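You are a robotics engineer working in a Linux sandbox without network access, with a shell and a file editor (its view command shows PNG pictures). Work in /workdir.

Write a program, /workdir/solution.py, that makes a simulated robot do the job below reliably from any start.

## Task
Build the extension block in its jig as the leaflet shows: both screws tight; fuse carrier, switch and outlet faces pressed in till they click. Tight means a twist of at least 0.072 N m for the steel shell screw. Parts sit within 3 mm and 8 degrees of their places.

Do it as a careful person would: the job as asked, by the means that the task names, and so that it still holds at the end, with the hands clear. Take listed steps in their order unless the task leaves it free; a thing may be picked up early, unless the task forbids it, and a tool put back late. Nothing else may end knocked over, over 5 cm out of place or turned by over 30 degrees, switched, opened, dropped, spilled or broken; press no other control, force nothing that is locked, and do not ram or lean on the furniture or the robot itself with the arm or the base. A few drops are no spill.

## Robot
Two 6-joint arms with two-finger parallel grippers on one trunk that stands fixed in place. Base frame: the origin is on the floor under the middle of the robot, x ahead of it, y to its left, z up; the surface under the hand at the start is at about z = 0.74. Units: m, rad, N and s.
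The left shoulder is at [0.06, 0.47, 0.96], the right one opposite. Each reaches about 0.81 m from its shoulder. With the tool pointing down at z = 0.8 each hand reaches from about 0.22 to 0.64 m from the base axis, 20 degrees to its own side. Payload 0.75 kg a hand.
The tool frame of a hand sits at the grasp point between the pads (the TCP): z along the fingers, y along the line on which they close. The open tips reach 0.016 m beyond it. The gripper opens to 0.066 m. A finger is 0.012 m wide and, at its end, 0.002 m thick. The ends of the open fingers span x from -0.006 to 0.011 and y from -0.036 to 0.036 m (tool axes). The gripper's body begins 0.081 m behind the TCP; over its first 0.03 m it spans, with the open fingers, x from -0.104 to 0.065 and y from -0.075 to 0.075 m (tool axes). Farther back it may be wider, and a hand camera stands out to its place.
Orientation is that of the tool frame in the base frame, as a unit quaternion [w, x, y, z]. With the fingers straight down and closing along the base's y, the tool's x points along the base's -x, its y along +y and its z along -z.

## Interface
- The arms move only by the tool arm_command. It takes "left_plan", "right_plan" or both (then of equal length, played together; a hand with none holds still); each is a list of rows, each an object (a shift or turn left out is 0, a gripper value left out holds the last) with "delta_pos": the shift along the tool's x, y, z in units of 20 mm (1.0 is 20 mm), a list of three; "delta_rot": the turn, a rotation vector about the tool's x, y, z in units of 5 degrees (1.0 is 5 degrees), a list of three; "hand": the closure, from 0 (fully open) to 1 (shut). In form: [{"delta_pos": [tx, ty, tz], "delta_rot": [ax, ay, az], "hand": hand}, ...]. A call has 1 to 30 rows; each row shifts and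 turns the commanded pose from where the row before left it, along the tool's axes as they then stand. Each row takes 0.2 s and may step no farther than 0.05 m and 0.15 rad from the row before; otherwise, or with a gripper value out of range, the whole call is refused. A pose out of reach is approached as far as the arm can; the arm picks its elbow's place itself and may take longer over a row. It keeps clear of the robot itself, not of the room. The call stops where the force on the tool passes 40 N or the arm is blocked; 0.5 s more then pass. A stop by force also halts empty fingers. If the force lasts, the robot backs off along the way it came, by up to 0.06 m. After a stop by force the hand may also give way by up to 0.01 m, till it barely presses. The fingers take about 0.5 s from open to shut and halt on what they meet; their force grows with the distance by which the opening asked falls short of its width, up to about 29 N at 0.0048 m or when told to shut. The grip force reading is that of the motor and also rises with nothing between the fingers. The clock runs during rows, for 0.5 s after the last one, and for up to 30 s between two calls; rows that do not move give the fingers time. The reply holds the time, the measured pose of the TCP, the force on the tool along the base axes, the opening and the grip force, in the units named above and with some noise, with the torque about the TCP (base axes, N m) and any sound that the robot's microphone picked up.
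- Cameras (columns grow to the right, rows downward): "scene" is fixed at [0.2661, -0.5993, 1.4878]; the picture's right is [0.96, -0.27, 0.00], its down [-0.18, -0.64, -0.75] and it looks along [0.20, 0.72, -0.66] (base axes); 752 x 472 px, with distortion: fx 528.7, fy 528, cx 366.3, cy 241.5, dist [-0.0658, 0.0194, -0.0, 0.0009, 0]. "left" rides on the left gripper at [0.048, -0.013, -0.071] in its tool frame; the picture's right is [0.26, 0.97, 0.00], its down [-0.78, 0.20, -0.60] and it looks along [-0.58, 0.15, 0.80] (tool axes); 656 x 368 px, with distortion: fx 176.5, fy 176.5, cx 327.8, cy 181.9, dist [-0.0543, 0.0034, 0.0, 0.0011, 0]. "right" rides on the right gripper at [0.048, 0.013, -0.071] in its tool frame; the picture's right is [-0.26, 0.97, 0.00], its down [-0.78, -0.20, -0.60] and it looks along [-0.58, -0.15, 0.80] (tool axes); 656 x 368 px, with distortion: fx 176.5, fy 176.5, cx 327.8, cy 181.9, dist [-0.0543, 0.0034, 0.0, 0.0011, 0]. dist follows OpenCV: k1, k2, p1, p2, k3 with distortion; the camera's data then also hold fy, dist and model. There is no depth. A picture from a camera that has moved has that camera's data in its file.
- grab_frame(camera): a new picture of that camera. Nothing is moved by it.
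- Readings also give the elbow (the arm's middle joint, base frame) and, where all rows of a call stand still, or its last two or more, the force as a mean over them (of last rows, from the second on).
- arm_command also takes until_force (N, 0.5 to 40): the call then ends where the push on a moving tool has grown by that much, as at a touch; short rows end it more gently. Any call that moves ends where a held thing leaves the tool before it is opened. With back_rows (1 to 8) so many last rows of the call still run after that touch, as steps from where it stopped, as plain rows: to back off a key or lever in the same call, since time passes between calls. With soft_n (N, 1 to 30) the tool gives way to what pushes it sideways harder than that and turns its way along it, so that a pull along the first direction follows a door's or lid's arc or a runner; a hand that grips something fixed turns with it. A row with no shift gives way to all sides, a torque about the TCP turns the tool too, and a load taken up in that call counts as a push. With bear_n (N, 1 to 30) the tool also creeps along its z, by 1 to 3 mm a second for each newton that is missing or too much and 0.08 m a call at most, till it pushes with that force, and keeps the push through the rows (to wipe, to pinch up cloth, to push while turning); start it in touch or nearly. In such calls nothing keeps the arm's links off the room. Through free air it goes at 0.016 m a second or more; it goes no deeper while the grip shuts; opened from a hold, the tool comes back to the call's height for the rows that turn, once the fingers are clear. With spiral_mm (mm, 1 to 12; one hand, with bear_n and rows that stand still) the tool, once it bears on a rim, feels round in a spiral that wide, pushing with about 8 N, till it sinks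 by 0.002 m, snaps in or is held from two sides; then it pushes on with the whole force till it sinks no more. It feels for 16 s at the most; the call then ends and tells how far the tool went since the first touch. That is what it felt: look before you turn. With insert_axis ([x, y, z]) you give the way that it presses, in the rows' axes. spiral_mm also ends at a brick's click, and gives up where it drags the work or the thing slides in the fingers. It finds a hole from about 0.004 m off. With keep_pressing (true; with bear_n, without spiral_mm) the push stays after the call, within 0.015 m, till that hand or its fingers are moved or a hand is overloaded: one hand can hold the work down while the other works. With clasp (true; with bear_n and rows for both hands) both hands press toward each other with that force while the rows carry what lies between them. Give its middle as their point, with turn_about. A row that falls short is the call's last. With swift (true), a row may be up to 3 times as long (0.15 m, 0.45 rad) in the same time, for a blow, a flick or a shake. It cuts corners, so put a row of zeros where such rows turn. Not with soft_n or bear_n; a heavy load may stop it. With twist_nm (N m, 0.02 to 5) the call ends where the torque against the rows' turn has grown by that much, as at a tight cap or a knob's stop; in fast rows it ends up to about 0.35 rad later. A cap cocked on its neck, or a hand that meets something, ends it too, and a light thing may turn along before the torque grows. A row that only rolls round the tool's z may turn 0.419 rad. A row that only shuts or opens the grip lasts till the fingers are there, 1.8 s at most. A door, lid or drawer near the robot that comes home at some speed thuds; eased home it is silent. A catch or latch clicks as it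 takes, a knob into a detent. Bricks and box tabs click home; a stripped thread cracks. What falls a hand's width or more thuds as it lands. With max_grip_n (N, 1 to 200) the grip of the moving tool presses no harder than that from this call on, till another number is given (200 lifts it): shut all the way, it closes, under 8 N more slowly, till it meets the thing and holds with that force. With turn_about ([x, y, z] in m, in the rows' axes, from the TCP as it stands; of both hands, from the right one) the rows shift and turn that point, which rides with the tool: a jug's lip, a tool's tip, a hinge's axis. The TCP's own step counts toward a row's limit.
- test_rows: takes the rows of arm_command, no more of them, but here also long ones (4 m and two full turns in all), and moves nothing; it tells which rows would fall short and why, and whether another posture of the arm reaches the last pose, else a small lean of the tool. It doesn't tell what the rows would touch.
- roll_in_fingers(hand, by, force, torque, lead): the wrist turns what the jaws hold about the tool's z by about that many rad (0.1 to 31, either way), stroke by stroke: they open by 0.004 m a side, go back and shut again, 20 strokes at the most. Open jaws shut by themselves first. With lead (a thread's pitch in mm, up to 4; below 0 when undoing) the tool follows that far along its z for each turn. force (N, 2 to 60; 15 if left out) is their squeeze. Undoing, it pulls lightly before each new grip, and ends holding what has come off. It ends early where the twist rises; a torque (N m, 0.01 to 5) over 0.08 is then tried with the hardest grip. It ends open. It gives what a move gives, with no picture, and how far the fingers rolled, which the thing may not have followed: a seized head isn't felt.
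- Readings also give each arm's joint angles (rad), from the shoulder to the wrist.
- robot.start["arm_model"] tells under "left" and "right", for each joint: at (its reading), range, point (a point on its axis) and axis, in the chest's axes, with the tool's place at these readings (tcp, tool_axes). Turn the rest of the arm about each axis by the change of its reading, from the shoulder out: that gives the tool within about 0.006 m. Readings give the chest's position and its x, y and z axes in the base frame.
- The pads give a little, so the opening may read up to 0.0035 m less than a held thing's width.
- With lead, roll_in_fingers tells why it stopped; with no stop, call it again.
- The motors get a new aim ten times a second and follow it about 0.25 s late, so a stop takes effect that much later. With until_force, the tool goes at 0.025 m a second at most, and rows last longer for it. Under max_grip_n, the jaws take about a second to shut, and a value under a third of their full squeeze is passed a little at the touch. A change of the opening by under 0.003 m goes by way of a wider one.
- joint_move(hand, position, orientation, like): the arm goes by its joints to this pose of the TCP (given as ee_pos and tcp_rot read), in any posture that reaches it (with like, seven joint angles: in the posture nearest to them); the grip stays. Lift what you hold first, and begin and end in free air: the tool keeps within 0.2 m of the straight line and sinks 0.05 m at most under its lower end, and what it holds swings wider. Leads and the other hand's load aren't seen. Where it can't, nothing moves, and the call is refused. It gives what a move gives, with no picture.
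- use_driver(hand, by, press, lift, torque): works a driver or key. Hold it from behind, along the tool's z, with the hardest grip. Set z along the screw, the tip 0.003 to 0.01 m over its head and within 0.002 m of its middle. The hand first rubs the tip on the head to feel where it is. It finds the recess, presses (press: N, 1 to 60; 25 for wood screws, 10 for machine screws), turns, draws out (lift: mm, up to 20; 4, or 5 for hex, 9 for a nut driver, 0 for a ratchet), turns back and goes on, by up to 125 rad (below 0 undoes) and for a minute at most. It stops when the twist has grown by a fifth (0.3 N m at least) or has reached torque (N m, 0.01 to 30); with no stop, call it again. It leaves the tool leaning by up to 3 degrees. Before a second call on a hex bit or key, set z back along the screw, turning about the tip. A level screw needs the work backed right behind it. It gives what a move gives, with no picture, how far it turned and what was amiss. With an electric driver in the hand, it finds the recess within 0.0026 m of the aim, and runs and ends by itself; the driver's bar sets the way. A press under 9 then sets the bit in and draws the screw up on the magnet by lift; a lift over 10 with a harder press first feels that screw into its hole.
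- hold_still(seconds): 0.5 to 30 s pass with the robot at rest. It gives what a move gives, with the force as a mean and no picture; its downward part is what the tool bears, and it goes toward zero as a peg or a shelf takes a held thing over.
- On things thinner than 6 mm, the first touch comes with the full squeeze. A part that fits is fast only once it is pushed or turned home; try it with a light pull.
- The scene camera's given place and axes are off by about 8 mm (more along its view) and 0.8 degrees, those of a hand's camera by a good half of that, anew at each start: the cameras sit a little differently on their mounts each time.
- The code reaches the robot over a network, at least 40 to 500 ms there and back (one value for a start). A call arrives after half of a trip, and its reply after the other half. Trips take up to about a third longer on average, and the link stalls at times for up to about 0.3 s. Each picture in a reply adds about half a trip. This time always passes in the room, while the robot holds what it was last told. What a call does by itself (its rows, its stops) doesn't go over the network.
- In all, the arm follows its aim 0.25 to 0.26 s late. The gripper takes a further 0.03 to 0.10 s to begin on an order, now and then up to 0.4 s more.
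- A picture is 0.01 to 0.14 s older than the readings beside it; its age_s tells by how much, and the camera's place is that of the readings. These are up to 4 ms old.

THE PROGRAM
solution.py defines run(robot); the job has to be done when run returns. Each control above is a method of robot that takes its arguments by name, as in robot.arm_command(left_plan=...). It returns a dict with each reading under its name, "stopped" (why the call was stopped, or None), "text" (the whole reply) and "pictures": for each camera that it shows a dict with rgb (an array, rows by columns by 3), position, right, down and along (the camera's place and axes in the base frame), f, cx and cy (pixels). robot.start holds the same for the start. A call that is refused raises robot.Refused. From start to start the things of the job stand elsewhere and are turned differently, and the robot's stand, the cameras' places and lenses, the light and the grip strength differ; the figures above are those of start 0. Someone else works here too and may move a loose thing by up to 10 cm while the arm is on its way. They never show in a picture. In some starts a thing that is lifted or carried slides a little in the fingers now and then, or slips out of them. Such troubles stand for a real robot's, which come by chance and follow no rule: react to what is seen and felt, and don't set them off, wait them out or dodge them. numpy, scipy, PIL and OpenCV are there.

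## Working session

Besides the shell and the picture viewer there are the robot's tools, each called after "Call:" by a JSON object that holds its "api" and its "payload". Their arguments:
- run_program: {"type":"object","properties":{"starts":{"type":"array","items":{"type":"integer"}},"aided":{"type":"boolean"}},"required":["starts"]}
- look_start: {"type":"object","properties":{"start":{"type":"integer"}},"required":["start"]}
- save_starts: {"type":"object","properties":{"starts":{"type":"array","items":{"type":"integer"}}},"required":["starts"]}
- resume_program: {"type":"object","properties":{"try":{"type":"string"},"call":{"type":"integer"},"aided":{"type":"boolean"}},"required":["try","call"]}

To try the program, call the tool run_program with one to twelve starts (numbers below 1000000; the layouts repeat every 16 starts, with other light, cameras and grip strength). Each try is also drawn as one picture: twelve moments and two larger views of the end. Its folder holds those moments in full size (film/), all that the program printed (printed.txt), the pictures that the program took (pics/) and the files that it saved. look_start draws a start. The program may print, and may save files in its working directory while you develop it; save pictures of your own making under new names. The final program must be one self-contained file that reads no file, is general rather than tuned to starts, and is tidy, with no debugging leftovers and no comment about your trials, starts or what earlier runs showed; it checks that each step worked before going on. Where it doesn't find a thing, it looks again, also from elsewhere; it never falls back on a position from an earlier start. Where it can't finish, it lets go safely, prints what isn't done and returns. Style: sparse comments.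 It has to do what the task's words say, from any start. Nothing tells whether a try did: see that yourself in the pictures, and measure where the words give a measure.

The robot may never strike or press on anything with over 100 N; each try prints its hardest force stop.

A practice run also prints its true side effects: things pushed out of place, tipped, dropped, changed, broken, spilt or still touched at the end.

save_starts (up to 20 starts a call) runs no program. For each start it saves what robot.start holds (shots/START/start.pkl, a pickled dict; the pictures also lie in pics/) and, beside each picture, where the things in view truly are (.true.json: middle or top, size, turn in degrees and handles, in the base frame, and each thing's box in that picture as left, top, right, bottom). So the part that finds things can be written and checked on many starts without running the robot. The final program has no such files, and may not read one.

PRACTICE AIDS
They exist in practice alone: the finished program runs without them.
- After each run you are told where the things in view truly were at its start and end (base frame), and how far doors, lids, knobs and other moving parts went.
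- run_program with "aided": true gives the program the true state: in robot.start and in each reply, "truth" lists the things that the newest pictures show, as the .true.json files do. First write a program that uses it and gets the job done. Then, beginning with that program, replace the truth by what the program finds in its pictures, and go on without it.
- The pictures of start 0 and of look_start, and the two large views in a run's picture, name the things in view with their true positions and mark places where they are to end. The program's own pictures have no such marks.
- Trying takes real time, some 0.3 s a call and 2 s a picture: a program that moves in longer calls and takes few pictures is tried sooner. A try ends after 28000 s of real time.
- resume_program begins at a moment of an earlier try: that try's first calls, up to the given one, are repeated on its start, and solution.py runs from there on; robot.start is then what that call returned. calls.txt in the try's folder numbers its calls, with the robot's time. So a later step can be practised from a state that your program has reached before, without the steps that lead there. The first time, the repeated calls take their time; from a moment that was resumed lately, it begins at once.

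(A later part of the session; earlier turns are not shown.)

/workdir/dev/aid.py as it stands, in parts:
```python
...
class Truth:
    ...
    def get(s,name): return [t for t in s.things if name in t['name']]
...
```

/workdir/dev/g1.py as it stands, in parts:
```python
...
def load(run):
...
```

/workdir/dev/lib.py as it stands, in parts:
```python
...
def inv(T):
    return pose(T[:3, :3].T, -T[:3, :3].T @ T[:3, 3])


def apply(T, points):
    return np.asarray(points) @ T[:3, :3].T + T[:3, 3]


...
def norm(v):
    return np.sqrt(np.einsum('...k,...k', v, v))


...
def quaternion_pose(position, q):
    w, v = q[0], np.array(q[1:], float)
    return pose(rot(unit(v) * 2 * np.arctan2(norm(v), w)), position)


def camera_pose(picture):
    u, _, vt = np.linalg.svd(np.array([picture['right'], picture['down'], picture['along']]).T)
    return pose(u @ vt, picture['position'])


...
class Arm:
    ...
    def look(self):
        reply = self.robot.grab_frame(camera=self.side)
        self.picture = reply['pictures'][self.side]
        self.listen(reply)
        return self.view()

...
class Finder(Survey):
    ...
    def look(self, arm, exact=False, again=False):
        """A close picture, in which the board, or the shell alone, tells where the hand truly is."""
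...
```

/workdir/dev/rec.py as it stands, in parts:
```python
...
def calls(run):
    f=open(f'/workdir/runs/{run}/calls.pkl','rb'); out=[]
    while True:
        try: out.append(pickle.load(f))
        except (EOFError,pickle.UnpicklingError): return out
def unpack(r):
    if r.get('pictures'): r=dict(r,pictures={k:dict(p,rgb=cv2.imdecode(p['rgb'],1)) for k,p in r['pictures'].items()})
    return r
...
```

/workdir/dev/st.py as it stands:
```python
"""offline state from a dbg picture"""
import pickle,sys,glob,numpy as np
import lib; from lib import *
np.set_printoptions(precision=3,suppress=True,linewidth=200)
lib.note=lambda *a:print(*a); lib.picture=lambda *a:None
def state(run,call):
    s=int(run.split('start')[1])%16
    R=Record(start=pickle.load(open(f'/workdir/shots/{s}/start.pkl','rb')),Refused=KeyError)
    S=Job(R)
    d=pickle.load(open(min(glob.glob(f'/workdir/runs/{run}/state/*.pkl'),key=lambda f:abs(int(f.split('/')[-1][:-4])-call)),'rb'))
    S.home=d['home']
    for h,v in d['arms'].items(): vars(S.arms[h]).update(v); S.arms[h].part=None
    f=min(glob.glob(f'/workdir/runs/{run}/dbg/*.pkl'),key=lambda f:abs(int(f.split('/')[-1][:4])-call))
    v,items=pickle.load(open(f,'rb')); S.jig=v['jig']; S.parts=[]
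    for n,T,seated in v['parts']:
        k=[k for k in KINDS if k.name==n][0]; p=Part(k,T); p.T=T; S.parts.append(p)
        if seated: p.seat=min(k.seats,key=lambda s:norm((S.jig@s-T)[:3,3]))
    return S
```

```bash
cd /workdir/runs; for s in 17 20 23 24 28 29 31; do echo -n "$s: "; grep -E "heard|CHECKPOINT (sw|fu|co|up|sc|ti|ou)| top 4" 021_start$s/log.txt | sed -E 's/^\[([0-9]+) [^]]*\] +/\1 /; s/>> arm_command +heard: //; s/[0-9]+ CHECKPOINT (....).*/[\1]/; s/top 4 .*true \[ *(-?[0-9]+)\..*/top(\1)/' | tr '\n' ' '; echo; done; grep -B12 -A6 "the held thing left" 021_start24/log.txt | cut -c1-190; grep -B8 -A8 "the held thing left" 021_start20/log.txt | cut -c1-190
```

```text
17: [cont] [cont] 351 snap [swit] 384 snap [fuse] [cord] [uppe] 881 snap 882 pop 893 snap 893 top(-72) [outl] 903 top(-72) 917 top(28) 931 top(56) 961 snap [outl] 990 snap [outl] 
20: [cont] [cont] 289 snap [swit] 325 snap [fuse] [cord] [uppe] [scre] [scre] [tigh] [tigh] 811 snap [outl] 840 snap [outl] 874 snap 875 pop 886 snap 886 top(-4) [outl] 896 top(-4) 910 top(-73) 924 top(-39) 939 top(28) 953 top(56) 
23: [cont] [cont] 305 snap [swit] 345 snap [fuse] [cord] [uppe] [scre] [scre] [tigh] [tigh] 736 snap [outl] 780 snap 780 top(-39) [outl] 814 snap 815 pop 826 snap 826 top(-4) [outl] 836 top(-38) 850 top(-4) 864 top(-72) 879 top(28) 893 top(56) 
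24: [cont] [cont] 371 snap [swit] 400 snap [fuse] [cord] [uppe] [scre] [scre] 639 pop [tigh] 696 snap 696 top(28) 706 top(56) [tigh] 833 snap [outl] 874 snap 874 top(-38) [outl] 960 snap 960 top(-4) [outl] 
28: [cont] [cont] 519 snap [swit] 551 snap [fuse] [cord] 675 pop [uppe] 693 top(28) 707 snap 707 top(56) [scre] [scre] [tigh] [tigh] 1034 snap [outl] 1062 snap [outl] 1095 snap [outl] 
29: [cont] [cont] 343 snap [swit] 372 snap [fuse] [cord] [uppe] 790 snap 791 pop 802 snap 802 top(-71) [outl] 812 top(-71) 826 top(28) 840 top(56) 869 snap [outl] 898 snap [outl] 
31: [cont] [cont] 394 snap [swit] 423 snap [fuse] [cord] 478 pop [uppe] 496 top(28) 510 snap 510 top(56) [scre] [scre] [tigh] [tigh] 832 snap 833 pop 844 snap 844 top(-72) [outl] 854 top(-72) 868 top(28) 882 top(56) 914 snap [outl] 953 snap [outl] 
[75 195s c38]    lower [ 0.4 -1.7  2.4]
[79 199s c38]    felt [-2.1 -2.5  0.  -0.1]
[79 199s c38] set down fuse carrier [-150.   -75.    -0.2] [ 0.7 -1.8  0.7 -9.7 -5.5 -2.7] 1
[82 204s c38]    err [-1.  2. -0.] tilt 0/0 yaw -90/90.0
[82 204s c39] pick upper shell left cost 0.46 0.0 tilt 0.18 q [-0.911  0.905  1.105  0.003  1.133  1.913]
[88 221s c39]    look 0.63 170 [ 2.2 -0.2 -0.2 -0.2  2.7  0.6]
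[88 221s c39]   refit upper shell 1.09 0.76 0.3 [ 1.1  1.3 -0.4 -0.3  7.5 -5.9] err [ 0. -0. -0.] tilt 0/0 yaw 18/18.0
[90 224s c39]    lower [-0.8  0.4 -2.3]
[91 225s c39]    lower [ 0.1  0.9 -1. ]
[92 227s c39]    lower [-0.  -1.5  0.3]
[93 228s c39]   at [ 0.3 -0.7  0.6  3.4 -2.2 -0.4]
[94 230s c39]   width 55.0 [ 0.1  0.5  0.7  3.5 -4.2  5.3]
[97 245s c39]    >> arm_command stopped in row 28 (left hand): the held thing left the tool; the commanded pose is now the measured one stopped in row 28 (left hand): the held thing left the
[97 245s c39] TROUBLE the arm was stopped on its way
[101 253s c39]    look 0.63 499 [ 0.1  1.2 -1.3 -0.9 -6.4  0.4]
[103 256s c40]    look 0.61 896 [-0.   1.  -0.7 -3.1 -2.2  2.5]
[105 259s c40]    look 0.64 831 [ 2.3 -0.   0.6  1.1  3.1 -1.5]
[105 259s c40]   find upper shell (1.08, 0.68, 0.54) err [1. 1. 0.] tilt 1/0 yaw -137/-137.0
[105 259s c40] pick outlet face left cost 0.41 0.13 tilt 14.75 q [-0.738  0.503  1.992  0.129  0.888  0.308]
[985 1776s c52]  slide [2.8 1.  0.6] [4.3 1.4 1.2] [[8.1, 0.2, -2.5], [8.1, 0.5, -2.5]] [[-18.4, 3.5, 6.2], [-16.3, -6.6, 4.2]] [None, None]
[987 1778s c52]  slide [3.1 0.9 0.7] [2.6 1.4 1.1] [[8.6, 0.4, -2.5], [8.5, 0.7, -2.5]] [[-18.7, 4.8, 6.8], [-16.6, -5.2, 2.3]] [None, None]
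[989 1781s c52]  slide [1.5 0.5 0.8] [1.7 1.3 1.3] [[8.8, 0.5, -2.5], [8.7, 0.9, -2.5]] [[-15.7, 1.1, 3.6], [-12.4, -2.0, 5.0]] [None, None]
[991 1783s c52]  slide [1.3 0.3 0.6] [1.1 1.3 1.3] [[9.0, 0.5, -2.5], [8.9, 1.1, -2.5]] [[-17.7, 3.1, 4.6], [-16.3, -4.7, 2.5]] [None, None]
[993 1786s c52]  slide [1.  0.4 0.6] [0.8 1.5 1.3] [[9.2, 0.5, -2.5], [9.0, 1.3, -2.5]] [[-17.6, 2.7, 4.6], [-16.6, -5.2, 2.5]] [None, None]
[995 1788s c52]  slide [ 0.9 -0.2  0.6] [ 0.9  2.  -0. ] [[9.3, 0.5, -2.5], [9.1, 1.6, -2.5]] [[-17.5, 3.5, 3.9], [-17.2, -6.5, 3.7]] [None, None]
[997 1790s c52]  slide [-0.3 -1.1  0.6] [0.7 2.9 0.5] [[9.3, 0.3, -2.5], [9.2, 2.0, -2.5]] [[-17.5, 3.2, 3.2], [-18.5, -7.0, 4.4]] [None, None]
[999 1793s c52]  slide [ 0.9 -2.4  0.7] [0.8 2.5 0.3] [[9.4, -0.0, -2.5], [9.4, 2.4, -2.5]] [[-20.1, 4.2, 6.3], [-18.4, -6.5, 2.6]] [None, None]
[1000 1795s c52]    >> arm_command stopped in row 3 (right hand): the held thing left the tool; the commanded pose is now the measured one stopped in row 3 (right hand): the held thing left 
[1001 1796s c52]  slide [-0.1 -2.5  0.6] [-8.7 11.  -5. ] [[9.4, -0.4, -2.5], [8.1, 4.1, -6.6]] [[3.4, -0.5, 2.2], [-11.1, -6.8, 2.3]] ['stopped in row 3 (right hand): the held thing left th
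[1015 1835s c53] jig 0.53 [ -7.7   5.3   0.1  -1.9  -0.8 -10.6]
[1021 1849s c53]    look 0.75 162 [ 0.3 -0.3 -0.8 -0.6 -2.5  1.1]
[1023 1851s c53]    lower [ 0.5  0.2 -1.2]
[1024 1852s c53]    lower [-1.2 -1.1 -0.9]
[1025 1854s c53]    lower [ 0.9 -0.4  0.7]
[1026 1856s c53] handle left 0.16 [-248.4    0.    17. ] 14.5 [-0.  -0.6 -0.   4.3 -0.5  4. ]
[1030 1864s c53]    look 0.67 376 [ 0.3 -0.5 -0.3 -2.5 -3.6  3. ]
[1032 1866s c53]    lower [-1.  -1.7 -3.9]
```

```bash
cd /workdir/runs; for s in 20 23 24 28 31; do echo "== $s"; grep -E " axial " 021_start$s/log.txt | sed -E 's/^\[[^]]*\] +axial //; s/true.*z/z/' | tail -4; grep -E " turn |head|TIGHT" 021_start$s/log.txt | sed -E 's/^\[[^]]*\] +//; s/turn (.)[a-z]* w ([0-9.]+) tq ([-0-9.]+) ([-0-9.]+) ([0-9.]+).*yaw ([-0-9]+) tilt [0-9]+ z \[([0-9]+).*/\1 \3\/\4 y\6 z\7;/; s/TIGHT.*/TIGHT\n/' | tr '\n' ' ' | sed 's/TIGHT/TIGHT\n/g'; done
```

```text
== 20
12 [2.9, -3.7, 20.0] 7.6 [ 1.  -0.8  5.7] z [19, 39]
17 [-4.9, 5.4, 22.4] 7.6 [ 0.8 -0.6  5.6] z [19, 39]
22 [6.0, -8.3, 31.5] 7.6 [ 0.8 -0.7  5.4] z [19, 39]
26 [3.4, -3.5, 35.4] 7.6 [ 0.7 -0.6  5.4] z [19, 39]
F 0.06/0.12 y48 z18; F 0.07/0.06 y201 z18; F 0.03/0.05 y-5 z17; F 0.02/0.05 y148 z17; F 0.08/0.07 y-58 z16; F 0.08/0.09 y100 z16; F 0.16/0.12 y255 z16; F 0.05/0.05 y49 z15; F 0.09/0.08 y202 z15; F 0.13/0.09 y-1 z14; F 0.12/0.09 y238 z14; head 3.92 True F 0.12/0.11 y233 z14; F 0.08/0.06 y231 z14; F 0.06/0.09 y229 z14; TIGHT
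  T 0.15/0.18 y229 z14; T 0.15/0.06 y228 z14; T 0.05/0.08 y18 z18; T 0.11/0.09 y171 z18; T 0.06/0.05 y-35 z17; T 0.13/0.04 y119 z17; T 0.12/0.1 y-86 z17; T 0.06/0.06 y68 z16; T 0.1/0.1 y223 z16; T 0.11/0.1 y17 z15; T 0.09/0.06 y171 z15; T 0.05/0.05 y-35 z14; T 0.2/0.08 y204 z14; head 4.02 True T 0.13/0.07 y203 z14; T 0.2/0.14 y202 z14; T 0.21/0.17 y201 z14; TIGHT
  == 23
0 [-3.4, 2.2, 1.3] 8.0 [ 1.  -0.2  4.4] z [19, 39]
6 [0.9, -0.4, 11.0] 8.0 [ 1.1 -0.2  4.2] z [19, 39]
12 [-1.3, 1.4, 12.3] 8.0 [0.2 0.7 0.1] z [19, 39]
F 0.1/0.1 y45 z18; F 0.08/0.05 y198 z18; F 0.03/0.04 y-8 z17; F 0.1/0.06 y144 z17; F 0.07/0.09 y-61 z17; F 0.04/0.07 y93 z16; F 0.04/0.04 y248 z16; F 0.1/0.04 y43 z15; F 0.09/0.08 y198 z15; F 0.1/0.08 y-7 z14; F 0.12/0.09 y230 z14; head 3.82 True F 0.12/0.14 y229 z14; F 0.11/0.14 y228 z14; F 0.16/0.15 y228 z14; TIGHT
  T 0.08/0.13 y227 z14; T 0.17/0.15 y227 z14; T 0.13/0.11 y262 z19; T 0.09/0.09 y57 z18; T 0.05/0.04 y210 z17; T 0.12/0.07 y5 z17; T 0.07/0.04 y159 z16; T 0.06/0.04 y-46 z16; T 0.14/0.06 y108 z16; T 0.07/0.07 y261 z15; T 0.05/0.08 y56 z15; T 0.08/0.07 y211 z14; T 0.1/0.11 y92 z14; head 3.74 True T 0.13/0.08 y91 z14; T 0.14/0.11 y90 z14; T 0.07/0.03 y90 z14; TIGHT
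  == 24
6 [-4.4, 3.2, 9.0] 7.8 [-0.9  1.1  2.9] z [19, 39]
12 [-3.1, 2.5, 17.0] 7.8 [-0.8  1.2  2.8] z [19, 39]
17 [-1.2, 0.5, 23.4] 7.8 [-0.8  1.1  2.7] z [19, 39]
22 [2.4, -1.8, 25.9] 7.8 [-1.   1.3 -0. ] z [19, 39]
F 0.08/0.1 y244 z18; F 0.04/0.08 y38 z18; F 0.1/0.05 y194 z17; F 0.09/0.09 y-12 z17; F 0.08/0.07 y144 z16; F 0.07/0.06 y-64 z16; F 0.21/0.07 y90 z16; F 0.09/0.15 y243 z15; F 0.1/0.07 y41 z15; F 0.13/0.1 y196 z14; F 0.26/0.12 y68 z14; head 4.09 True F 0.2/0.14 y66 z14; F 0.21/0.11 y65 z14; F 0.2/0.13 y63 z14; TIGHT
  T 0.23/0.17 y62 z14; T 0.16/0.16 y61 z14; T 0.18/0.17 y-62 z19; T 0.09/0.1 y93 z18; T 0.09/0.07 y246 z17; T 0.07/0.08 y39 z17; T 0.14/0.08 y193 z16; T 0.09/0.04 y-12 z16; T 0.04/0.06 y141 z16; T 0.12/0.14 y-64 z15; T 0.08/0.03 y90 z15; T 0.09/0.06 y244 z15; T 0.12/0.12 y123 z14; head 3.96 True T 0.21/0.18 y111 z14; T 0.2/0.2 y110 z14; T 0.2/0.15 y110 z14; TIGHT
  == 28
0 [-0.4, 1.5, 5.2] 8.0 [-0.4 -0.5  5.4] z [19, 39]
6 [3.7, -3.4, 12.9] 8.0 [-0.3 -0.4  5.3] z [19, 39]
12 [0.9, -0.8, 14.3] 8.0 [-0.9  0.   1.7] z [19, 39]
17 [4.3, -4.3, 20.1] 8.0 [-1.2  0.6 -0.2] z [19, 39]
F 0.11/0.09 y244 z18; F 0.06/0.05 y42 z18; F 0.08/0.06 y196 z17; F 0.09/0.08 y-9 z17; F 0.08/0.04 y144 z17; F 0.09/0.01 y-62 z16; F 0.09/0.09 y93 z16; F 0.08/0.13 y248 z15; F 0.06/0.1 y46 z15; F 0.09/0.02 y200 z14; F 0.21/0.17 y78 z14; head 3.92 True F 0.21/0.2 y74 z14; F 0.2/0.22 y72 z14; F 0.22/0.18 y70 z14; TIGHT
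  T 0.22/0.17 y70 z14; T 0.14/0.2 y68 z14; T 0.14/0.09 y73 z18; T 0.12/0.07 y228 z18; T 0.14/0.16 y22 z17; T 0.09/0.13 y176 z17; T 0.17/0.14 y-29 z17; T 0.13/0.08 y125 z16; T 0.16/0.12 y-80 z16; T 0.08/0.07 y74 z15; T 0.12/0.13 y229 z15; T 0.15/0.15 y24 z15; T 0.15/0.16 y265 z14; head 3.85 True T 0.17/0.18 y263 z14; T 0.2/0.14 y263 z14; T 0.18/0.1 y262 z14; TIGHT
  == 31
0 [-3.9, 3.1, 2.7] 8.0 [-2.2  2.5  2.3] z [19, 39]
6 [-4.6, 3.7, 9.5] 8.0 [-2.1  2.5  2.2] z [19, 39]
12 [2.0, -1.7, 14.0] 8.0 [-2.2  2.6  0.1] z [19, 39]
F 0.04/0.07 y268 z18; F 0.06/0.11 y63 z18; F 0.04/0.08 y219 z17; F 0.05/0.04 y15 z17; F 0.1/0.09 y171 z17; F 0.03/0.03 y-35 z16; F 0.08/0.07 y117 z16; F 0.05/0.06 y-87 z15; F 0.11/0.04 y66 z15; F 0.06/0.08 y220 z14; F 0.18/0.1 y104 z14; head 3.92 True F 0.16/0.14 y102 z14; F 0.06/0.04 y98 z14; F 0.13/0.05 y96 z14; TIGHT
  T 0.07/0.1 y95 z14; T 0.04/0.07 y95 z14; T 0.1/0.07 y139 z19; T 0.07/0.08 y-67 z18; T 0.09/0.12 y88 z17; T 0.12/0.05 y242 z17; T 0.1/0.05 y35 z16; T 0.06/0.08 y191 z16; T 0.12/0.07 y-15 z16; T 0.12/0.06 y141 z15; T 0.11/0.11 y-66 z15; T 0.11/0.05 y88 z14; T 0.13/0.13 y-29 z14; head 4.15 True T 0.11/0.08 y-30 z14; T 0.11/0.11 y-31 z14; T 0.09/0.1 y-32 z14; TIGHT
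  
```

```bash
cd /workdir/dev; cat > t4.py <<'E'
from rec import calls
from st import *
import re
for s in 20,23,24,28,31:
    run=f'021_start{s}'; C=calls(run); print('==',s)
    rows=[l for l in open(f'/workdir/runs/{run}/log.txt') if ' turn ' in l]
    out=[]
    for l in rows:
        n=int(l[1:].split()[0]); side='left' if 'left_plan' in C[n][1] else 'right'
        R=[C[k][2] for k in (n-1,n,n+1)]
        T=[quaternion_pose(r[side+'_ee_pos'],r[side+'_tcp_rot']) for r in R]
        tq=[-np.dot(r[side+'_torque'],t[:3,2]) for r,t in zip(R,T)]
        q6=[r[side+'_joint angles'][6] for r in R]
        yaw=int(re.findall(r'yaw (-?\d+)',l)[0]); tips=re.findall(r'\[([^\]]*)\] true',l)[0].split('[')[-1]
        out.append((side,yaw,tq,np.diff(q6)*1e3,R[0][side+'_gripper_width']*1e3,R[0][side+'_grip_force'],tips,'True' in l))
    for side in 'left','right':
        o=[x for x in out if x[0]==side]
        print(side,'free tq',np.mean([x[2] for x in o[:10]],0),'dq',np.mean([x[3] for x in o[:10]],0),np.std([x[3] for x in o[:10]],0),'w',[round(x[4],1) for x in o[:10]])
        for x in o[10:]: print('   ',x[1],np.round(x[2],2),x[3].round(1),round(x[4],1),x[5],x[6],x[7])
print(C[n][2]['text'][:900])
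E
python3 t4.py
```

```text
== 20
left free tq [0.076 0.073 0.057] dq [-2.2 -2.3] [1.077 2.571] w [7.9, 7.8, 7.9, 7.9, 7.9, 8.0, 8.1, 7.7, 7.4, 7.9]
    238 [0.11 0.08 0.08] [-3.  0.] 7.3 32.3 -1.1 -0.7  1.1 False
    233 [0.12 0.11 0.08] [-2.  0.] 7.3 32.8 0.2 0.2 1.2 False
    231 [0.08 0.06 0.07] [-3.  0.] 7.2 32.9 -0.1 -0.3  1.1 False
    229 [0.06 0.09 0.05] [-2. -5.] 7.6 33.5 -0.7 -0.6  1.1 False
    229 [0.16 0.17 0.03] [ -4. -16.] 7.3 32.7 -0.3 -0.3  0.8 True
    228 [0.15 0.06 0.1 ] [-7. -2.] 7.4 32.3 -0.3 -0.2  0.9 True
right free tq [0.088 0.073 0.06 ] dq [5.2 1.7] [3.027 2.283] w [8.0, 8.0, 7.9, 7.7, 7.5, 7.8, 7.2, 7.8, 8.1, 7.2]
    204 [0.2  0.08 0.08] [10.  2.] 7.3 33.2  1.6 -2.3  1.  True
    203 [0.13 0.07 0.07] [7. 0.] 7.5 33.1  1.3 -1.1  1.2 True
    202 [0.2  0.14 0.07] [5. 2.] 7.6 33.1  1.2 -1.4  0.9 True
    201 [0.21 0.17 0.03] [5. 7.] 7.4 32.8  1.  -1.3  1.2 True
== 23
left free tq [0.074 0.061 0.041] dq [-2.4 -1.2] [0.917 1.327] w [7.9, 8.3, 8.0, 8.2, 8.1, 7.7, 7.8, 7.9, 7.8, 8.1]
    230 [0.12 0.09 0.13] [-4. -2.] 8.0 23.8  0.1 -0.1  0.2 False
    229 [0.12 0.14 0.06] [-3. -2.] 7.6 24.1  0.6 -0.4  1.1 False
    228 [0.11 0.14 0.1 ] [-2. -7.] 7.5 24.3 1.6 0.3 1.  False
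    228 [0.16 0.15 0.12] [-4. -5.] 7.6 24.2 1.5 0.8 1.1 False
    227 [0.08 0.13 0.05] [-7. -1.] 7.8 24.2 1.7 0.2 1.1 True
    227 [0.18 0.15 0.1 ] [-5.  0.] 7.4 23.5  1.1 -0.2  0.9 True
right free tq [0.089 0.071 0.012] dq [5.7 1.8] [2.722 2.227] w [8.0, 8.0, 8.2, 7.9, 8.1, 8.1, 8.0, 8.1, 7.7, 7.8]
    92 [0.11 0.12 0.03] [5. 6.] 7.7 24.3  0.1 -0.4  1.  True
    91 [0.14 0.1  0.06] [5. 2.] 7.4 24.0  0.6 -0.8  0.9 True
    90 [0.13 0.11 0.13] [5. 7.] 7.6 24.3  0.2 -0.7  0.8 True
    90 [ 0.07  0.03 -0.03] [9. 0.] 7.6 23.9 -0.2 -0.3  0.9 True
== 24
left free tq [0.108 0.09  0.043] dq [-3.2 -2.2] [1.887 1.939] w [8.1, 7.7, 8.1, 7.9, 7.8, 7.7, 8.0, 7.6, 7.8, 8.0]
    68 [0.26 0.13 0.1 ] [-10.  -5.] 7.4 33.1 -0.8  0.1  1.2 False
    66 [ 0.21  0.15 -0.01] [-5. -4.] 7.4 32.8 -0.4 -0.1  1.1 False
    65 [0.22 0.12 0.08] [-6. -5.] 7.4 33.1 -0.4 -0.4  1.1 False
    63 [0.21 0.14 0.09] [-5. -5.] 7.4 33.3 -0.3 -0.4  1.  False
    62 [0.24 0.18 0.03] [ -7. -10.] 7.6 32.5 0.2 0.2 0.9 True
    61 [0.15 0.14 0.07] [-7. -3.] 7.5 32.9 0.5 0.4 1.1 True
right free tq [0.099 0.081 0.049] dq [5.7 3.5] [1.952 2.617] w [7.9, 7.9, 7.9, 7.8, 7.4, 7.8, 7.9, 7.9, 7.6, 7.7]
    123 [0.12 0.11 0.07] [7. 7.] 7.7 32.8  2.2 -2.5  1.4 True
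    111 [0.2  0.16 0.1 ] [7. 7.] 8.2 33.0  1.3 -1.9  0.2 True
    110 [0.2  0.19 0.08] [9. 5.] 7.3 32.9  1.4 -1.5  1.1 True
    110 [0.21 0.14 0.07] [7. 9.] 7.4 32.9  1.7 -1.8  1.5 True
== 28
left free tq [0.083 0.07  0.032] dq [-2.5 -2.1] [2.247 2.587] w [7.6, 7.9, 7.9, 7.7, 8.0, 7.8, 7.8, 7.7, 8.0, 7.8]
    78 [0.22 0.17 0.07] [ -4. -12.] 7.4 28.8  0.9 -1.5  1.3 False
    74 [0.21 0.2  0.1 ] [ -4. -12.] 8.2 29.5 1.1 0.4 0.4 False
    72 [0.19 0.21 0.  ] [-2. -6.] 7.7 28.9  0.2 -0.1  0.4 False
    70 [0.22 0.18 0.09] [ -3. -11.] 7.4 29.3  1.  -0.4  1.3 False
    70 [0.22 0.17 0.08] [-7. -8.] 7.4 29.1  1.1 -0.2  1.3 True
    68 [0.14 0.2  0.11] [ -5. -10.] 7.8 29.0 0.8 0.1 0.5 True
right free tq [0.131 0.115 0.077] dq [5.6 3.8] [2.871 3.945] w [7.5, 8.1, 7.8, 7.8, 7.6, 8.2, 7.8, 7.7, 7.4, 8.0]
    265 [0.15 0.16 0.1 ] [6. 7.] 7.3 28.6 0.  0.9 1.1 True
    263 [0.17 0.18 0.09] [8. 7.] 7.4 29.1  0.7 -0.4  1.2 True
    263 [0.2  0.14 0.12] [10.  5.] 7.3 29.2  0.9 -0.3  1.  True
    262 [0.18 0.1  0.06] [5. 7.] 7.7 28.8 0.1 0.2 1.  True
== 31
left free tq [0.062 0.069 0.041] dq [-3. -1.] [2.408 2.   ] w [8.0, 8.1, 7.9, 8.1, 7.9, 7.8, 7.8, 8.0, 8.1, 7.8]
    104 [0.19 0.11 0.08] [-3. -4.] 7.5 23.8 -0.1 -0.5  0.8 False
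    102 [ 0.17  0.13 -0.02] [-12.   0.] 7.6 24.2 1.8 0.2 1.4 False
    98 [0.07 0.05 0.11] [-3.  0.] 7.6 24.2 1.9 1.2 1.1 False
    96 [0.15 0.07 0.12] [-2.  0.] 7.7 23.6  0.8 -0.   1.1 False
    95 [0.06 0.09 0.07] [-7. -6.] 7.6 23.5 0.8 0.2 1.4 True
    95 [0.05 0.07 0.08] [-4.  0.] 7.5 23.9 0.5 0.6 1.3 True
right free tq [0.1   0.074 0.068] dq [5.2 3.2] [1.778 3.219] w [8.0, 7.9, 7.9, 7.7, 8.0, 8.0, 7.9, 7.8, 8.1, 7.6]
    -29 [0.13 0.13 0.06] [5. 0.] 7.2 23.8  0.  -0.1  1.2 True
    -30 [ 0.11  0.08 -0.05] [14.  0.] 7.5 24.3  0.6 -0.8  1.1 True
    -31 [0.11 0.11 0.05] [3. 4.] 7.6 23.8  0.5 -1.3  1.2 True
    -32 [0.09 0.1  0.08] [6. 3.] 7.7 24.6  0.5 -0.7  1.2 True
time: 1642.1
left_ee_pos: [0.272, 0.4703, 1.0901]
left_tcp_rot: [0.01, -0.025, 0.999, -0.038]
left_ft_force: [0.2, 0.1, -0.1]
left_mean force: [-0.06, 0.19, 0.01]
left_torque: [-0.01, 0.0, 0.0]
left_gripper_width: 0.0158
left_grip_force: 0.1
left_joint angles: [-0.073, -0.492, 0.0, 1.941, 0.077, 1.677, -0.016]
left_elbow: [-0.0293, 0.4637, 1.2546]
right_ee_pos: [0.418, -0.0372, 0.7982]
right_tcp_rot: [0.008, 0.452, 0.892, 0.005]
right_ft_force: [7.2, 11.9, -2.3]
right_mean force: [8.91, 11.27, -2.48]
right_torque: [-0.13, 0.01, 0.1]
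right_gripper_width: 0.0077
right_grip_force: 23.9
right_joint angles: [0.885, 0.922, 0.0, 0.977, -0.014, 1.23, 1.826]
right_elbow: [0.2361, -0.2569, 1.0944]
right joints allow a turn about the tool's z of: [1.222, -4.887]
chest position: [0.0, 0.0001, 0.96]
chest axes: [[1.0, 0.0, 0.0], [0.0, 1.0, 0.0], [0.0, 0.0, 1.0]]
```

```bash
cd /workdir/dev; cat > t2.py <<'E'
from st import *
import cv2
from rec import calls,unpack
best=[[],[]]
for run in '021_start23','021_start22','021_start28':
  C=calls(run)
  if run[-2:]=='23': print([t for t in C[0][2]['truth'] if 'driver' in t['name'] or 'steel' in t['name']])
  for f in glob.glob(f'/workdir/runs/{run}/dbg/*look.pkl'):
    v,_=pickle.load(open(f,'rb'))
    for k,z in enumerate((.06,.15)):
      p=apply(v['jig'],np.array([.237,-.107,z])); c=apply(inv(v['T']),p)
      if c[2]>0 and abs(c[0]/c[2])<1.1 and -.7<c[1]/c[2]<0: best[k].append((norm(c),C[v['call']][2],v['side'],c,run,v['call']))
ims=[]
for k in 0,1:
  best[k].sort(key=lambda b:b[0])
  for d,r,side,c,run,call in best[k][:8:2]:
    print(run,call,d)
    im=unpack(r)['pictures'][side]['rgb']; u,v=int(328+176*c[0]/c[2]),int(182+176*c[1]/c[2]); h=(50,110)[k]
    im=np.pad(im,((h,h),(h,h),(0,0)))[v:v+2*h,u:u+2*h]; ims.append(cv2.resize(im,(350,350),interpolation=cv2.INTER_CUBIC))
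cv2.imwrite('/workdir/v/a.png',np.vstack([np.hstack(ims[:4]),np.hstack(ims[4:8])])[...,::-1])
E
python3 t2.py; ls /workdir/runs/021_start23/film
```

```text
[{'name': 'steel shell screw', 'centre': [0.354, -0.221, 0.75], 'size': [0.009, 0.009, 0.02], 'yaw': 153.0, 'tilt': 0, 'foot_top_z': [0.74, 0.76]}, {'name': 'steel shell screw', 'centre': [0.474, -0.167, 0.762], 'size': [0.009, 0.009, 0.02], 'yaw': -99.0, 'tilt': 0, 'foot_top_z': [0.752, 0.772]}, {'name': 'cross screwdriver', 'centre': [0.444, -0.242, 0.858], 'size': [0.204, 0.034, 0.031], 'yaw': 92.0, 'tilt': 88, 'foot_top_z': [0.756, 0.961], 'handles': [[0.444, -0.245, 0.915]]}, {'name': 'cross screwdriver', 'centre': [0.574, -0.339, 0.858], 'size': [0.204, 0.034, 0.031], 'yaw': 92.0, 'tilt': 88, 'foot_top_z': [0.756, 0.961], 'handles': [[0.574, -0.342, 0.915]]}]
021_start23 423 0.1283421783295489
021_start22 255 0.17606016100626282
021_start23 144 0.2183394270842946
021_start28 88 0.14410010901334455
00_0s.png
01_49s.png
02_129s.png
03_193s.png
04_308s.png
05_486s.png
06_748s.png
07_973s.png
08_1207s.png
09_1411s.png
10_1746s.png
11_2044s.pngTraceback (most recent call last):
  File "/workdir/dev/t2.py", line 20, in <module>
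    cv2.imwrite('/workdir/v/a.png',np.vstack([np.hstack(ims[:4]),np.hstack(ims[4:8])])[...,::-1])
                                                                 ~~~~~~~~~^^^^^^^^^^
    return _nx.concatenate(arrs, 1, dtype=dtype, casting=casting)
           ~~~~~~~~~~~~~~~^^^^^^^^^^^^^^^^^^^^^^^^^^^^^^^^^^^^^^^
ValueError: need at least one array to concatenate
```

View /workdir/v/a.png

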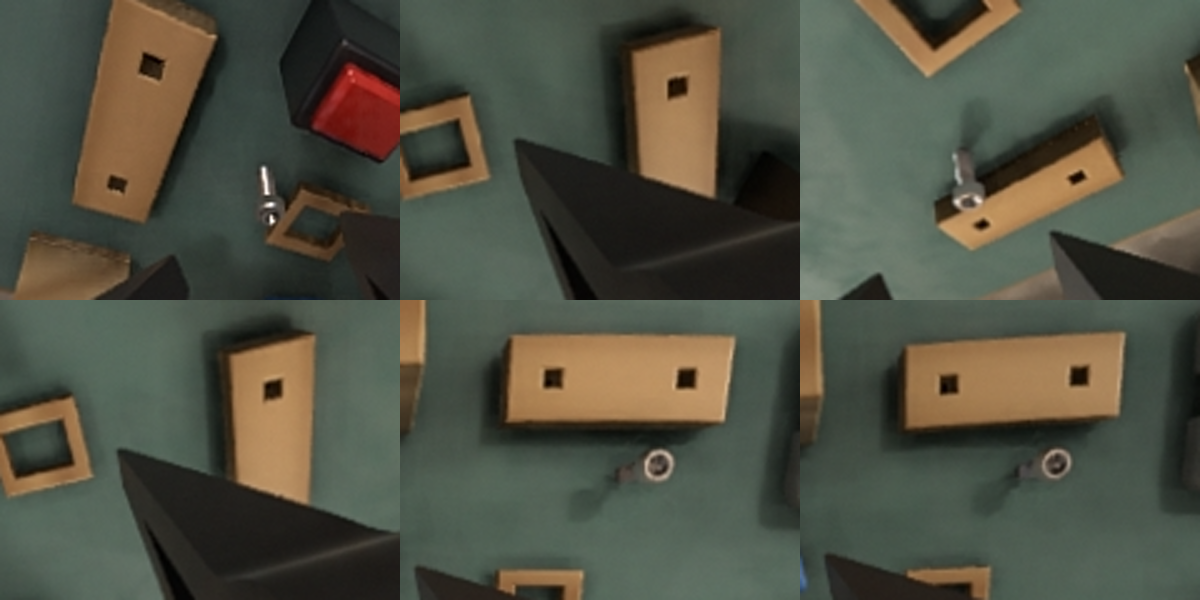

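```bash
cd /workdir; cat src/20_vision.py; sed -n 1,110p src/10_shapes.py; grep -n -A32 "def look" src/55_finding.py; grep -n -A6 "def shell" src/55_finding.py
```

```text
# ---------------------------------------------------------------- pictures

class View:
    board = None  #D
    """One picture with the camera's pose T; range is how far (level, mm) each pixel sees, 0 on the fingers."""

    def __init__(self, picture, T):
        self.rgb, self.T = picture['rgb'], T
        self.K = np.array([[picture['f'], 0, picture['cx']], [0, picture['fy'], picture['cy']], [0, 0, 1]])
        self.dist = np.array(picture['dist'], float)
        self.range = np.full(self.rgb.shape[:2], 9999, np.int16)
        self.cache, self.board = {}, None

    def project(self, points):
        c = (np.asarray(points) - self.T[:3, 3]) @ self.T[:3, :3]
        depth = np.maximum(c[..., 2], .3 * norm(c))
        x, y = c[..., 0] / depth, c[..., 1] / depth
        r = x * x + y * y
        k1, k2, p1, p2, k3 = self.dist
        g = 1 + r * (k1 + r * (k2 + r * k3))
        return np.stack([self.K[0, 0] * (x * g + 2 * p1 * x * y + p2 * (r + 2 * x * x)) + self.K[0, 2],
                         self.K[1, 1] * (y * g + p1 * (r + 2 * y * y) + 2 * p2 * x * y) + self.K[1, 2]], -1)

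    def rays(self, pixels):
        flat = cv2.undistortPointsIter(np.array(pixels, float).reshape(-1, 1, 2), self.K, self.dist, None, None,
                                       (3, 20, 1e-7)).reshape(-1, 2)
        return unit(np.c_[flat, np.ones(len(flat))] @ self.T[:3, :3].T)

    def sees(self, points, uv=None):
        offset = np.asarray(points) - self.T[:3, 3]
        uv = self.project(points) if uv is None else uv
        (u, v), (rows, columns) = np.moveaxis(uv, -1, 0), self.range.shape
        inside = (u > 3) & (u < columns - 4) & (v > 3) & (v < rows - 4) & (offset @ self.T[:3, 2] > .33 * norm(offset))
        reach = self.range[((v + .5) * inside).astype(int), ((u + .5) * inside).astype(int)]
        if self.board is not None:
            local, eye = apply(self.board, points), apply(self.board, self.T[:3, 3])
            inside &= (local[..., 2] > -.002) | (inside_board(local + (eye - local) * -local[..., 2:] / eye[2]) < 0)
        return inside & (np.hypot(offset[..., 0], offset[..., 1]) < reach * MM)

    def channel(self, name):
        if name not in self.cache:
            self.cache[name] = CHANNELS[name](self).astype(np.float32)
        return self.cache[name]

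    def gradient(self, name, blur):
        if (name, blur) not in self.cache:
            image = cv2.GaussianBlur(self.channel(name), (0, 0), blur)
            self.cache[name, blur] = [np.atleast_3d(g) * blur for g in np.gradient(image, axis=(1, 0))]
        return self.cache[name, blur]


def greenness(view):
    rgb = cv2.GaussianBlur(view.rgb.astype(np.float32), (0, 0), .8)
    return np.clip((rgb[..., 1] - rgb[..., 0]) / (rgb[..., 1] + rgb[..., 0] + 20), -.1, .12) * 2


CHANNELS = {
    'colour': lambda view: np.sqrt(view.rgb / np.float32(255) + .02),
    'log': lambda view: np.log(view.rgb.mean(2) + 60),
    'green': greenness,
}


def sample(image, uv, how=cv2.INTER_CUBIC):
    uv = uv.astype(np.float32)
    return cv2.remap(image, uv[..., 0], uv[..., 1], how, borderMode=cv2.BORDER_REPLICATE)


def edge_peaks(image, uv, normal, span, polarity):
    """Offsets and strengths of the edges met along each normal; a known polarity damps the others."""
    steps = np.arange(-span - 1, span + 1.01, .5)
    line = uv[:, None] + steps[None, :, None] * normal[:, None]
    along = normal[:, None, ::-1] * [1, -1]
    profile = np.atleast_3d(sum(sample(image, line + k * along) for k in (-1, 0, 1)) / 3)
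    change = profile[:, 2:] - profile[:, :-2]
    g = np.sqrt((change ** 2).mean(2)) * np.where(change.mean(2) * polarity[:, None] < 0, .15, 1)
    before, middle, after = g[:, :-2], g[:, 1:-1], g[:, 2:]
    peak = (middle >= before) & (middle > after)
    return steps[2:-2] + peak * .25 * (after - before) / np.maximum(2 * middle - after - before, 1e-6), middle * peak


def edge_terms(view, shape, T, edges, span, pivot):
    """For each edge sample: how the pose moves it in the picture, the peaks near it, and its weight."""
    points = apply(T, edges.points)
    uv = view.project(points)
    slope = np.stack([view.project(points + 1e-5 * axis) - uv for axis in (X, Y, Z)], 1) * 1e5
    along = np.einsum('nk,nkj->nj', edges.spans @ T[:3, :3].T, slope)
    normal = unit(along[:, ::-1] * [1, -1])
    push = np.einsum('nkj,nj->nk', slope, normal)
    sign = np.where((push * (edges.side @ T[:3, :3].T)).sum(1) < 0, -1, 1)[:, None]
    offsets, strengths = edge_peaks(view.channel(shape.channel), uv, normal * sign, span, edges.shade * shape.polar)
    return np.c_[push, np.cross(points - pivot, push)] * sign, offsets, strengths, np.minimum(norm(along) / 3, 1)


def pull_to_edges(terms, span, prior, moved):
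    """The step that best takes the samples to their peaks, its certainty, and each sample's support."""
    J, offsets, strengths, length = (np.concatenate(part) for part in zip(*terms))
    appeal = strengths ** 2.5 / (strengths ** 2 + .03 ** 2)
    step = np.zeros(len(prior))
    for scale in np.geomspace(span * .7, max(.4, span * .25), 6):
        pull = appeal * np.exp(-.5 * ((offsets - (J @ step)[:, None]) / scale) ** 2)
        total = pull.sum(1)
        support = length * total / (total + .08)
        weighted = J * (support / (3 * scale ** 2))[:, None]
        info = weighted.T @ J
        step = np.linalg.solve(info + prior, weighted.T @ ((pull * offsets).sum(1) / (total + 1e-9)) - prior @ moved)
    return step, Record(info=info, score=support.sum() / length.sum(), count=length.sum())


def certainty(spread, axes=np.eye(3)):
    """spread: a pose's doubt in mm and degrees along the axes."""
    frame = np.kron(np.eye(2), axes)
    return frame @ np.diag(1 / (np.array(spread) * np.repeat([MM, DEG], 3)) ** 2) @ frame.T


def fit(shapes, T, views, spread, spans=(5, 3, 2, 1.5), axes=np.eye(3), pivot=(0, 0, 0)):
    """Moves shapes that share a pose onto the pictures' edges; they turn about the pivot, a point of theirs."""
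    start, result = T @ pose(p=pivot), Record(T=T, score=0, info=np.zeros((6, 6)), count=0)
    for k, span in enumerate(spans):
        if k % 3 == 0:
            seen = [(view, shape, edges) for view in views for shape in shapes for edges in [shape.edges(T, view)]
                    if len(edges.points) > 5]
        if seen:
            centre = T @ pose(p=pivot)
            terms = [edge_terms(view, shape, T, edges, span, centre[:3, 3]) for view, shape, edges in seen]
            step, result = pull_to_edges(terms, span, certainty(spread, axes), gap(start, centre))
            result.T = T = nudged(T, step, centre[:3, 3])
    return result


def lattice(reach, step):
    return np.array(list(itertools.product(*[np.arange(-(r // step), r // step + 1) * step for r in reach]))) * MM


def edge_match(shape, T, views, shifts, blur=1., most=120):
    """How well the shape's edges lie on the pictures' edges, for each of the shifts."""
    total, weight = np.zeros(len(shifts)), 1e-9
    for view in views:
        edges = shape.edges(T, view)
        if len(edges.points) < 6:
            continue
        few = slice(None, None, 1 + len(edges.points) // most)
        points = apply(T, edges.points[few])
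        uv = view.project(points)
        along = view.project(points + edges.spans[few] @ T[:3, :3].T) - uv
        length = norm(along) * few.step
        normal = unit(along[:, ::-1] * [1, -1])
        aside = view.project(points + .1 * MM * unit(edges.side[few]) @ T[:3, :3].T) - uv
        nx, ny = (normal * np.sign((aside * normal).sum(1))[:, None]).T[..., None].astype(np.float32)
        moved = view.project((points + shifts[:, None]).astype(np.float32))
        gx, gy = (np.atleast_3d(sample(g, moved, cv2.INTER_LINEAR)) for g in view.gradient(shape.channel, blur))
        across, aslant = gx * nx + gy * ny, gx * ny - gy * nx
        strength = np.maximum(np.sqrt((across ** 2).mean(2)) - np.sqrt((aslant ** 2).mean(2)), 0)
        if shape.polar:
            strength *= across.mean(2) * edges.shade[few] >= 0
        total += strength / (strength + .015) @ length
        weight += length.sum()
    return total / weight


class Hidden:
    """A shape without the edges that lie behind the screens, each a shape and its pose."""

    def __init__(self, shape, screens):
        self.shape, self.screens, self.channel, self.polar = shape, screens, shape.channel, shape.polar

    def edges(self, T, view):
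        edges = self.shape.edges(T, view)
        for screen, U in self.screens:
            origin = apply(inv(U), view.T[:3, 3])
            rays = apply(inv(U) @ T, edges.points) - origin
            if len(rays):
                keep = screen.cast(origin, unit(rays))[0] > norm(rays) - .0015
                edges = Record(**{name: values[keep] for name, values in vars(edges).items()})
        return edges


class FingerOutline:
    channel, polar = 'log', True

    def __init__(self, width):
        rows = [np.c_[np.linspace(a, b, n), np.tile(np.r_[unit(b - a) * 4, np.cross(Y, unit(b - a)) * turn], (n, 1))]
                for sign in (-1, 1) for *ends, n, turn in FINGER_LINES for a, b in [on_finger(ends, sign, width)]]
        self.rows = np.vstack(rows) * MM

    def edges(self, T, view):
        rows = self.rows[view.sees(apply(T, self.rows[:, :3]))]
        return Record(points=rows[:, :3], spans=rows[:, 3:6], side=rows[:, 6:], shade=np.ones(len(rows)))


def find_mount(views, width):
    """Where the camera truly sits on the hand, from the fingers' outline; the views hold its given place."""
    fingers, shifts = FingerOutline(width), lattice((13, 13, 13), 1.5)
    match = edge_match(fingers, np.eye(4), views, shifts, 2.) - (norm(shifts) / .08) ** 2
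    found = fit([fingers], pose(p=shifts[match.argmax()]), views, (3, 3, 3, .3, .3, .3), (6, 4, 3, 2, 2))
    return inv(found.T) @ views[0].T, found.score


def hand_mask(view, mount, width):
    fingers = Shape([on_finger(solid, sign, width) for sign in (-1, 1) for solid in FINGER], step=100)
    rows, columns = view.range.shape
    pixels = np.mgrid[1.5:rows:4, 1.5:columns:4][::-1].reshape(2, -1).T
    hit = fingers.cast(mount[:3, 3], view.rays(pixels) @ view.T[:3, :3] @ mount[:3, :3].T)[0] < 9
    soft = cv2.resize(hit.reshape(rows // 4, columns // 4).astype(np.float32), (columns, rows))
    return (cv2.GaussianBlur(soft, (0, 0), 2.5) < .1) * np.int16(9999)


# ---------------------------------------------------------------- shapes (mm)

def box(x, y, width, depth, bottom, top):
    return np.array(list(itertools.product((x - width / 2, x + width / 2), (y - depth / 2, y + depth / 2),
                                           (bottom, top))), float)


def slab(width, depth, radius, bottom, top):
    arc = np.linspace(0, np.pi / 2, 4)
    return np.array([[i * (width / 2 - radius + radius * np.cos(a)), j * (depth / 2 - radius + radius * np.sin(a)), z]
                     for i in (-1, 1) for j in (-1, 1) for a in arc for z in (bottom, top)])


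def lathe(*profile, x=0, sides=12):
    angles = np.arange(sides) * 2 * np.pi / sides
    return np.array([[x + r * np.cos(a), r * np.sin(a), z] for a in angles for r, z in profile])


def walls(x, width, depth, thick, bottom, top):
    return ([box(x + s * (width + thick) / 2, 0, thick, depth + 2 * thick, bottom, top) for s in (-1, 1)]
            + [box(x, s * (depth + thick) / 2, width, thick, bottom, top) for s in (-1, 1)])


def outline(x, y, width, depth, z):
    corners = box(x, y, width, depth, z, z)[[0, 2, 6, 4]]
    return [(corners[k - 1], corners[k]) for k in range(4)]


def fill(x, y, z, step):
    """Points over the surface of a box given by its three ranges."""
    axes = [np.linspace(a, b, 1 + int(np.ceil((b - a) / step))) for a, b in (x, y, z)]
    points = np.array(list(itertools.product(*axes)))
    return points[((points == points.min(0)) | (points == points.max(0))).any(1)]


class Shape:
    """The first convex solid less the cuts, plus the other solids; marks are lines drawn on it."""

    def __init__(self, solids, cuts=(), marks=(), step=1.5, channel='colour', polar=False):
        self.solids, self.cuts, self.channel, self.polar = solids, len(cuts), channel, polar
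        self.corners = np.vstack(solids) * MM
        planes, self.first, lines = [], [], []
        for k, points in enumerate([solids[0], *cuts, *solids[1:]]):
            hull = ConvexHull(points * MM)
            eq = hull.equations
            self.first.append(len(planes))
            planes += list(eq[np.unique(np.round(eq, 6) + 0., axis=0, return_index=True)[1]])
            for i, neighbours in enumerate(hull.neighbors):
                for corner, j in enumerate(neighbours):
                    if j > i and eq[i, :3] @ eq[j, :3] < .9999:
                        lines.append((*hull.points[np.delete(hull.simplices[i], corner)], k))
        lines += [(a * MM, b * MM, -1) for a, b in marks]
        self.planes = np.array(planes)
        self.owner = np.repeat(np.arange(len(self.first)), np.diff(self.first + [len(planes)]))
        samples = []
        for a, b, k in lines:
            n = int(np.clip(norm(b - a) / (step * MM), 1, 100))
            samples += [np.r_[a + (b - a) * (i + .5) / n, (b - a) / n, k] for i in range(n)]
        samples = np.array(samples)
        self.points, self.spans, self.is_mark = samples[:, :3], samples[:, 3:6], samples[:, 6] < 0

    def holds(self, points):
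        within = np.maximum.reduceat(points @ self.planes[:, :3].T + self.planes[:, 3], self.first, axis=1) < 0
        return within[:, 0] & ~within[:, 1:self.cuts + 1].any(1) | within[:, self.cuts + 1:].any(1)

    def cast(self, origin, rays):
        """Distance (9 where nothing is hit), surface normal and solid along each ray."""
        slope = (rays @ self.planes[:, :3].T).astype(np.float32)
        slope[slope == 0] = 1e-12
        t = -(self.planes[:, :3] @ origin + self.planes[:, 3]).astype(np.float32) / slope
        enter = np.maximum.reduceat(np.where(slope < 0, t, -9), self.first, axis=1)
        leave = np.minimum.reduceat(np.where(slope > 0, t, 9), self.first, axis=1)
        n, row = self.cuts + 1, np.arange(len(rays))
        through = np.zeros(len(rays), int)
        for _ in range(min(self.cuts, 3)):
            exits = np.where((enter[:, 1:n] < enter[:, :1] + 2e-6) & (leave[:, 1:n] > enter[:, :1]), leave[:, 1:n], -9)
            cut = exits.argmax(1)
            inside = exits[row, cut] > 0
            enter[inside, 0], through[inside] = exits[row, cut][inside], cut[inside] + 1
        enter[(enter > leave - 2e-6) | (enter < 0)] = 9
        enter[:, 1:n] = 9
        solid = enter.argmin(1)
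        depth = enter[row, solid]
        solid = np.where(solid == 0, through, solid)
        face = np.where(self.owner == solid[:, None], np.abs(t - depth[:, None]), 99).argmin(1)
        normal = self.planes[face, :3] * np.where((solid > 0) & (solid < n), -1, 1)[:, None]
        return depth, normal, np.where(depth < 9, solid, -1)

    def edges(self, T, view):
        """The edge samples that the view shows; each one's side vector points to the farther surface."""
        i = np.flatnonzero(view.sees(apply(T, self.points)))
        origin = apply(inv(T), view.T[:3, 3])
        distance = norm(self.points[i] - origin)
        ray = unit(self.points[i] - origin)
        side = np.cross(ray, unit(self.spans[i]))
        across, side = norm(side), unit(side)
        a, b = (self.cast(origin, ray + s * side * 4e-5 / distance[:, None]) for s in (1, -1))
        swap = a[0] < b[0]
        jump = np.abs(a[0] - b[0]) > 8e-4
        keep = ((np.abs(np.minimum(a[0], b[0]) - distance) < 6e-4) & (across > .15)
                & (jump | ((a[1] * b[1]).sum(1) < .8) | self.is_mark[i]))
        outer = np.maximum(a[0], b[0]) > 8
        far_up = (np.where(swap, b[1][:, 2], a[1][:, 2]) > .9) & ~outer
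        near_up = np.where(swap, a[1][:, 2], b[1][:, 2]) > .9
        shade = np.where(near_up & (~far_up | jump), -1, np.where(far_up & ~near_up & ~jump, 1, 0))
        return Record(points=self.points[i][keep], spans=self.spans[i][keep], outer=outer[keep], shade=shade[keep],
                      side=(side * np.where(swap, -1, 1)[:, None])[keep], mark=self.is_mark[i][keep])


# The jig's frame: origin under the middle of the lower shell, x toward the cord, y away from the robot.
289:    def look(self, arm, exact=False, again=False):
290-        """A close picture, in which the board, or the shell alone, tells where the hand truly is."""
291-        view = arm.look()
292-        if arm.part:
293-            arm.part.T = view.tool @ inv(arm.part.grip)
294-        clear = [masked(view, [solid for part in self.parts if part.kind is not UPPER or part.seat is None
295-                               for solid in part.solids()])]
296-        shell, pivot, T = self.shell(), apply(inv(self.jig), apply(view.tool, .02 * Z)), self.jig
297-        exact = exact and len(shell.edges(T, clear[0]).points) > 150
298-        if not (exact and again):
299-            T = fit([MAT_SHAPE], T, clear, (2, 2, 1.2, .25, .25, .25), (8, 5), pivot=pivot).T
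300-            found = fit([MAT_SHAPE, shell], T, clear, (1.5, 1.5, 1, .2, .2, .2), (4, 3, 2), pivot=pivot)
301-            T = found.T
302-        if exact:
303-            shifts = lattice((2, 2, 1) if again else (6, 6, 2), 1)
304-            T = shifted(T, shifts[(edge_match(shell, T, clear, shifts, 1., 200) - (norm(shifts) / .04) ** 2).argmax()])
305-            found = fit([shell], T, clear, (2, 2, 2, .6, .6, .6), (3, 2, 1.5, 1.5, 1.2), pivot=pivot)
306-            T = found.T
307-        arm.correct(wrap(inverse(arm.side, self.jig @ inv(T) @ view.tool) - view.read_q))
308-        before = view.tool  #D
309-        arm.locate(view)
310-        note('   look', found.score, int(found.count), (gap(before, view.tool) * 1e3).round(1))  #D
311-        picture(view, [(MAT_SHAPE, self.jig), (shell, self.jig)], 'look')  #D
312-        return view
313-
314-    def others(self, part):
315-        return [other for other in self.parts if other is not part]
316-
317-    def inspect(self, spot, reach, distances):
318-        """Pictures of a spot's surroundings from three sides."""
319-        arm = self.nearest_arm(spot)
320-        points = np.r_[spot[:2], self.jig[2, 3] + .008] + lattice((reach, reach, 0), reach / 2)
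321-        return [self.look(arm) for _ in self.tour(arm, points, 3, distances, .03)]
286:    def shell(self):
287-        return CLOSED if any(part.kind is UPPER and part.seat is not None for part in self.parts) else LOWER
288-
289-    def look(self, arm, exact=False, again=False):
290-        """A close picture, in which the board, or the shell alone, tells where the hand truly is."""
291-        view = arm.look()
292-        if arm.part:
```

```bash
cd /workdir/dev; cat > t2.py <<'E'
from st import *
import cv2
from rec import calls,unpack
best=[[],[]]
for run in '021_start23','021_start22','021_start28','021_start20','021_start31':
  C=calls(run); D=None
  for n,(name,kw,r) in enumerate(C):
    for t in r.get('truth') or []:
      if 'driver' in t['name'] and t['centre'][0]<.5 and name=='grab_frame':
        side=kw['camera']; T=camera_pose(r['pictures'][side])
        for k,z in enumerate((.82,.9)):
          c=apply(inv(T),np.r_[t['centre'][:2],z])
          if c[2]>0 and abs(c[0]/c[2])<1.5 and -.9<c[1]/c[2]<.2: best[k].append((norm(c),r,side,c,run,n))
ims=[]
for k in 0,1:
  best[k].sort(key=lambda b:b[0])
  for d,r,side,c,run,call in best[k][:4]:
    print(run,call,d)
    im=unpack(r)['pictures'][side]['rgb']; u,v=int(328+170*c[0]/c[2]),int(182+170*c[1]/c[2]); h=(60,110)[k]
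    im=np.pad(im,((h,h),(h,h),(0,0)))[v:v+2*h,u:u+2*h]; ims.append(cv2.resize(im,(350,350),interpolation=cv2.INTER_CUBIC))
cv2.imwrite('/workdir/v/a.png',np.vstack([np.hstack(ims[:4]),np.hstack(ims[4:8])])[...,::-1])
E
python3 t2.py
```

```text
021_start23 423 0.12193264534159837
021_start20 485 0.12343455755986649
021_start22 46 0.13035704814086582
021_start28 526 0.13594094305984492
021_start22 255 0.11090338137315744
021_start28 88 0.1503246154161055
021_start31 207 0.1512928616954548
021_start28 301 0.15737871520634544
```

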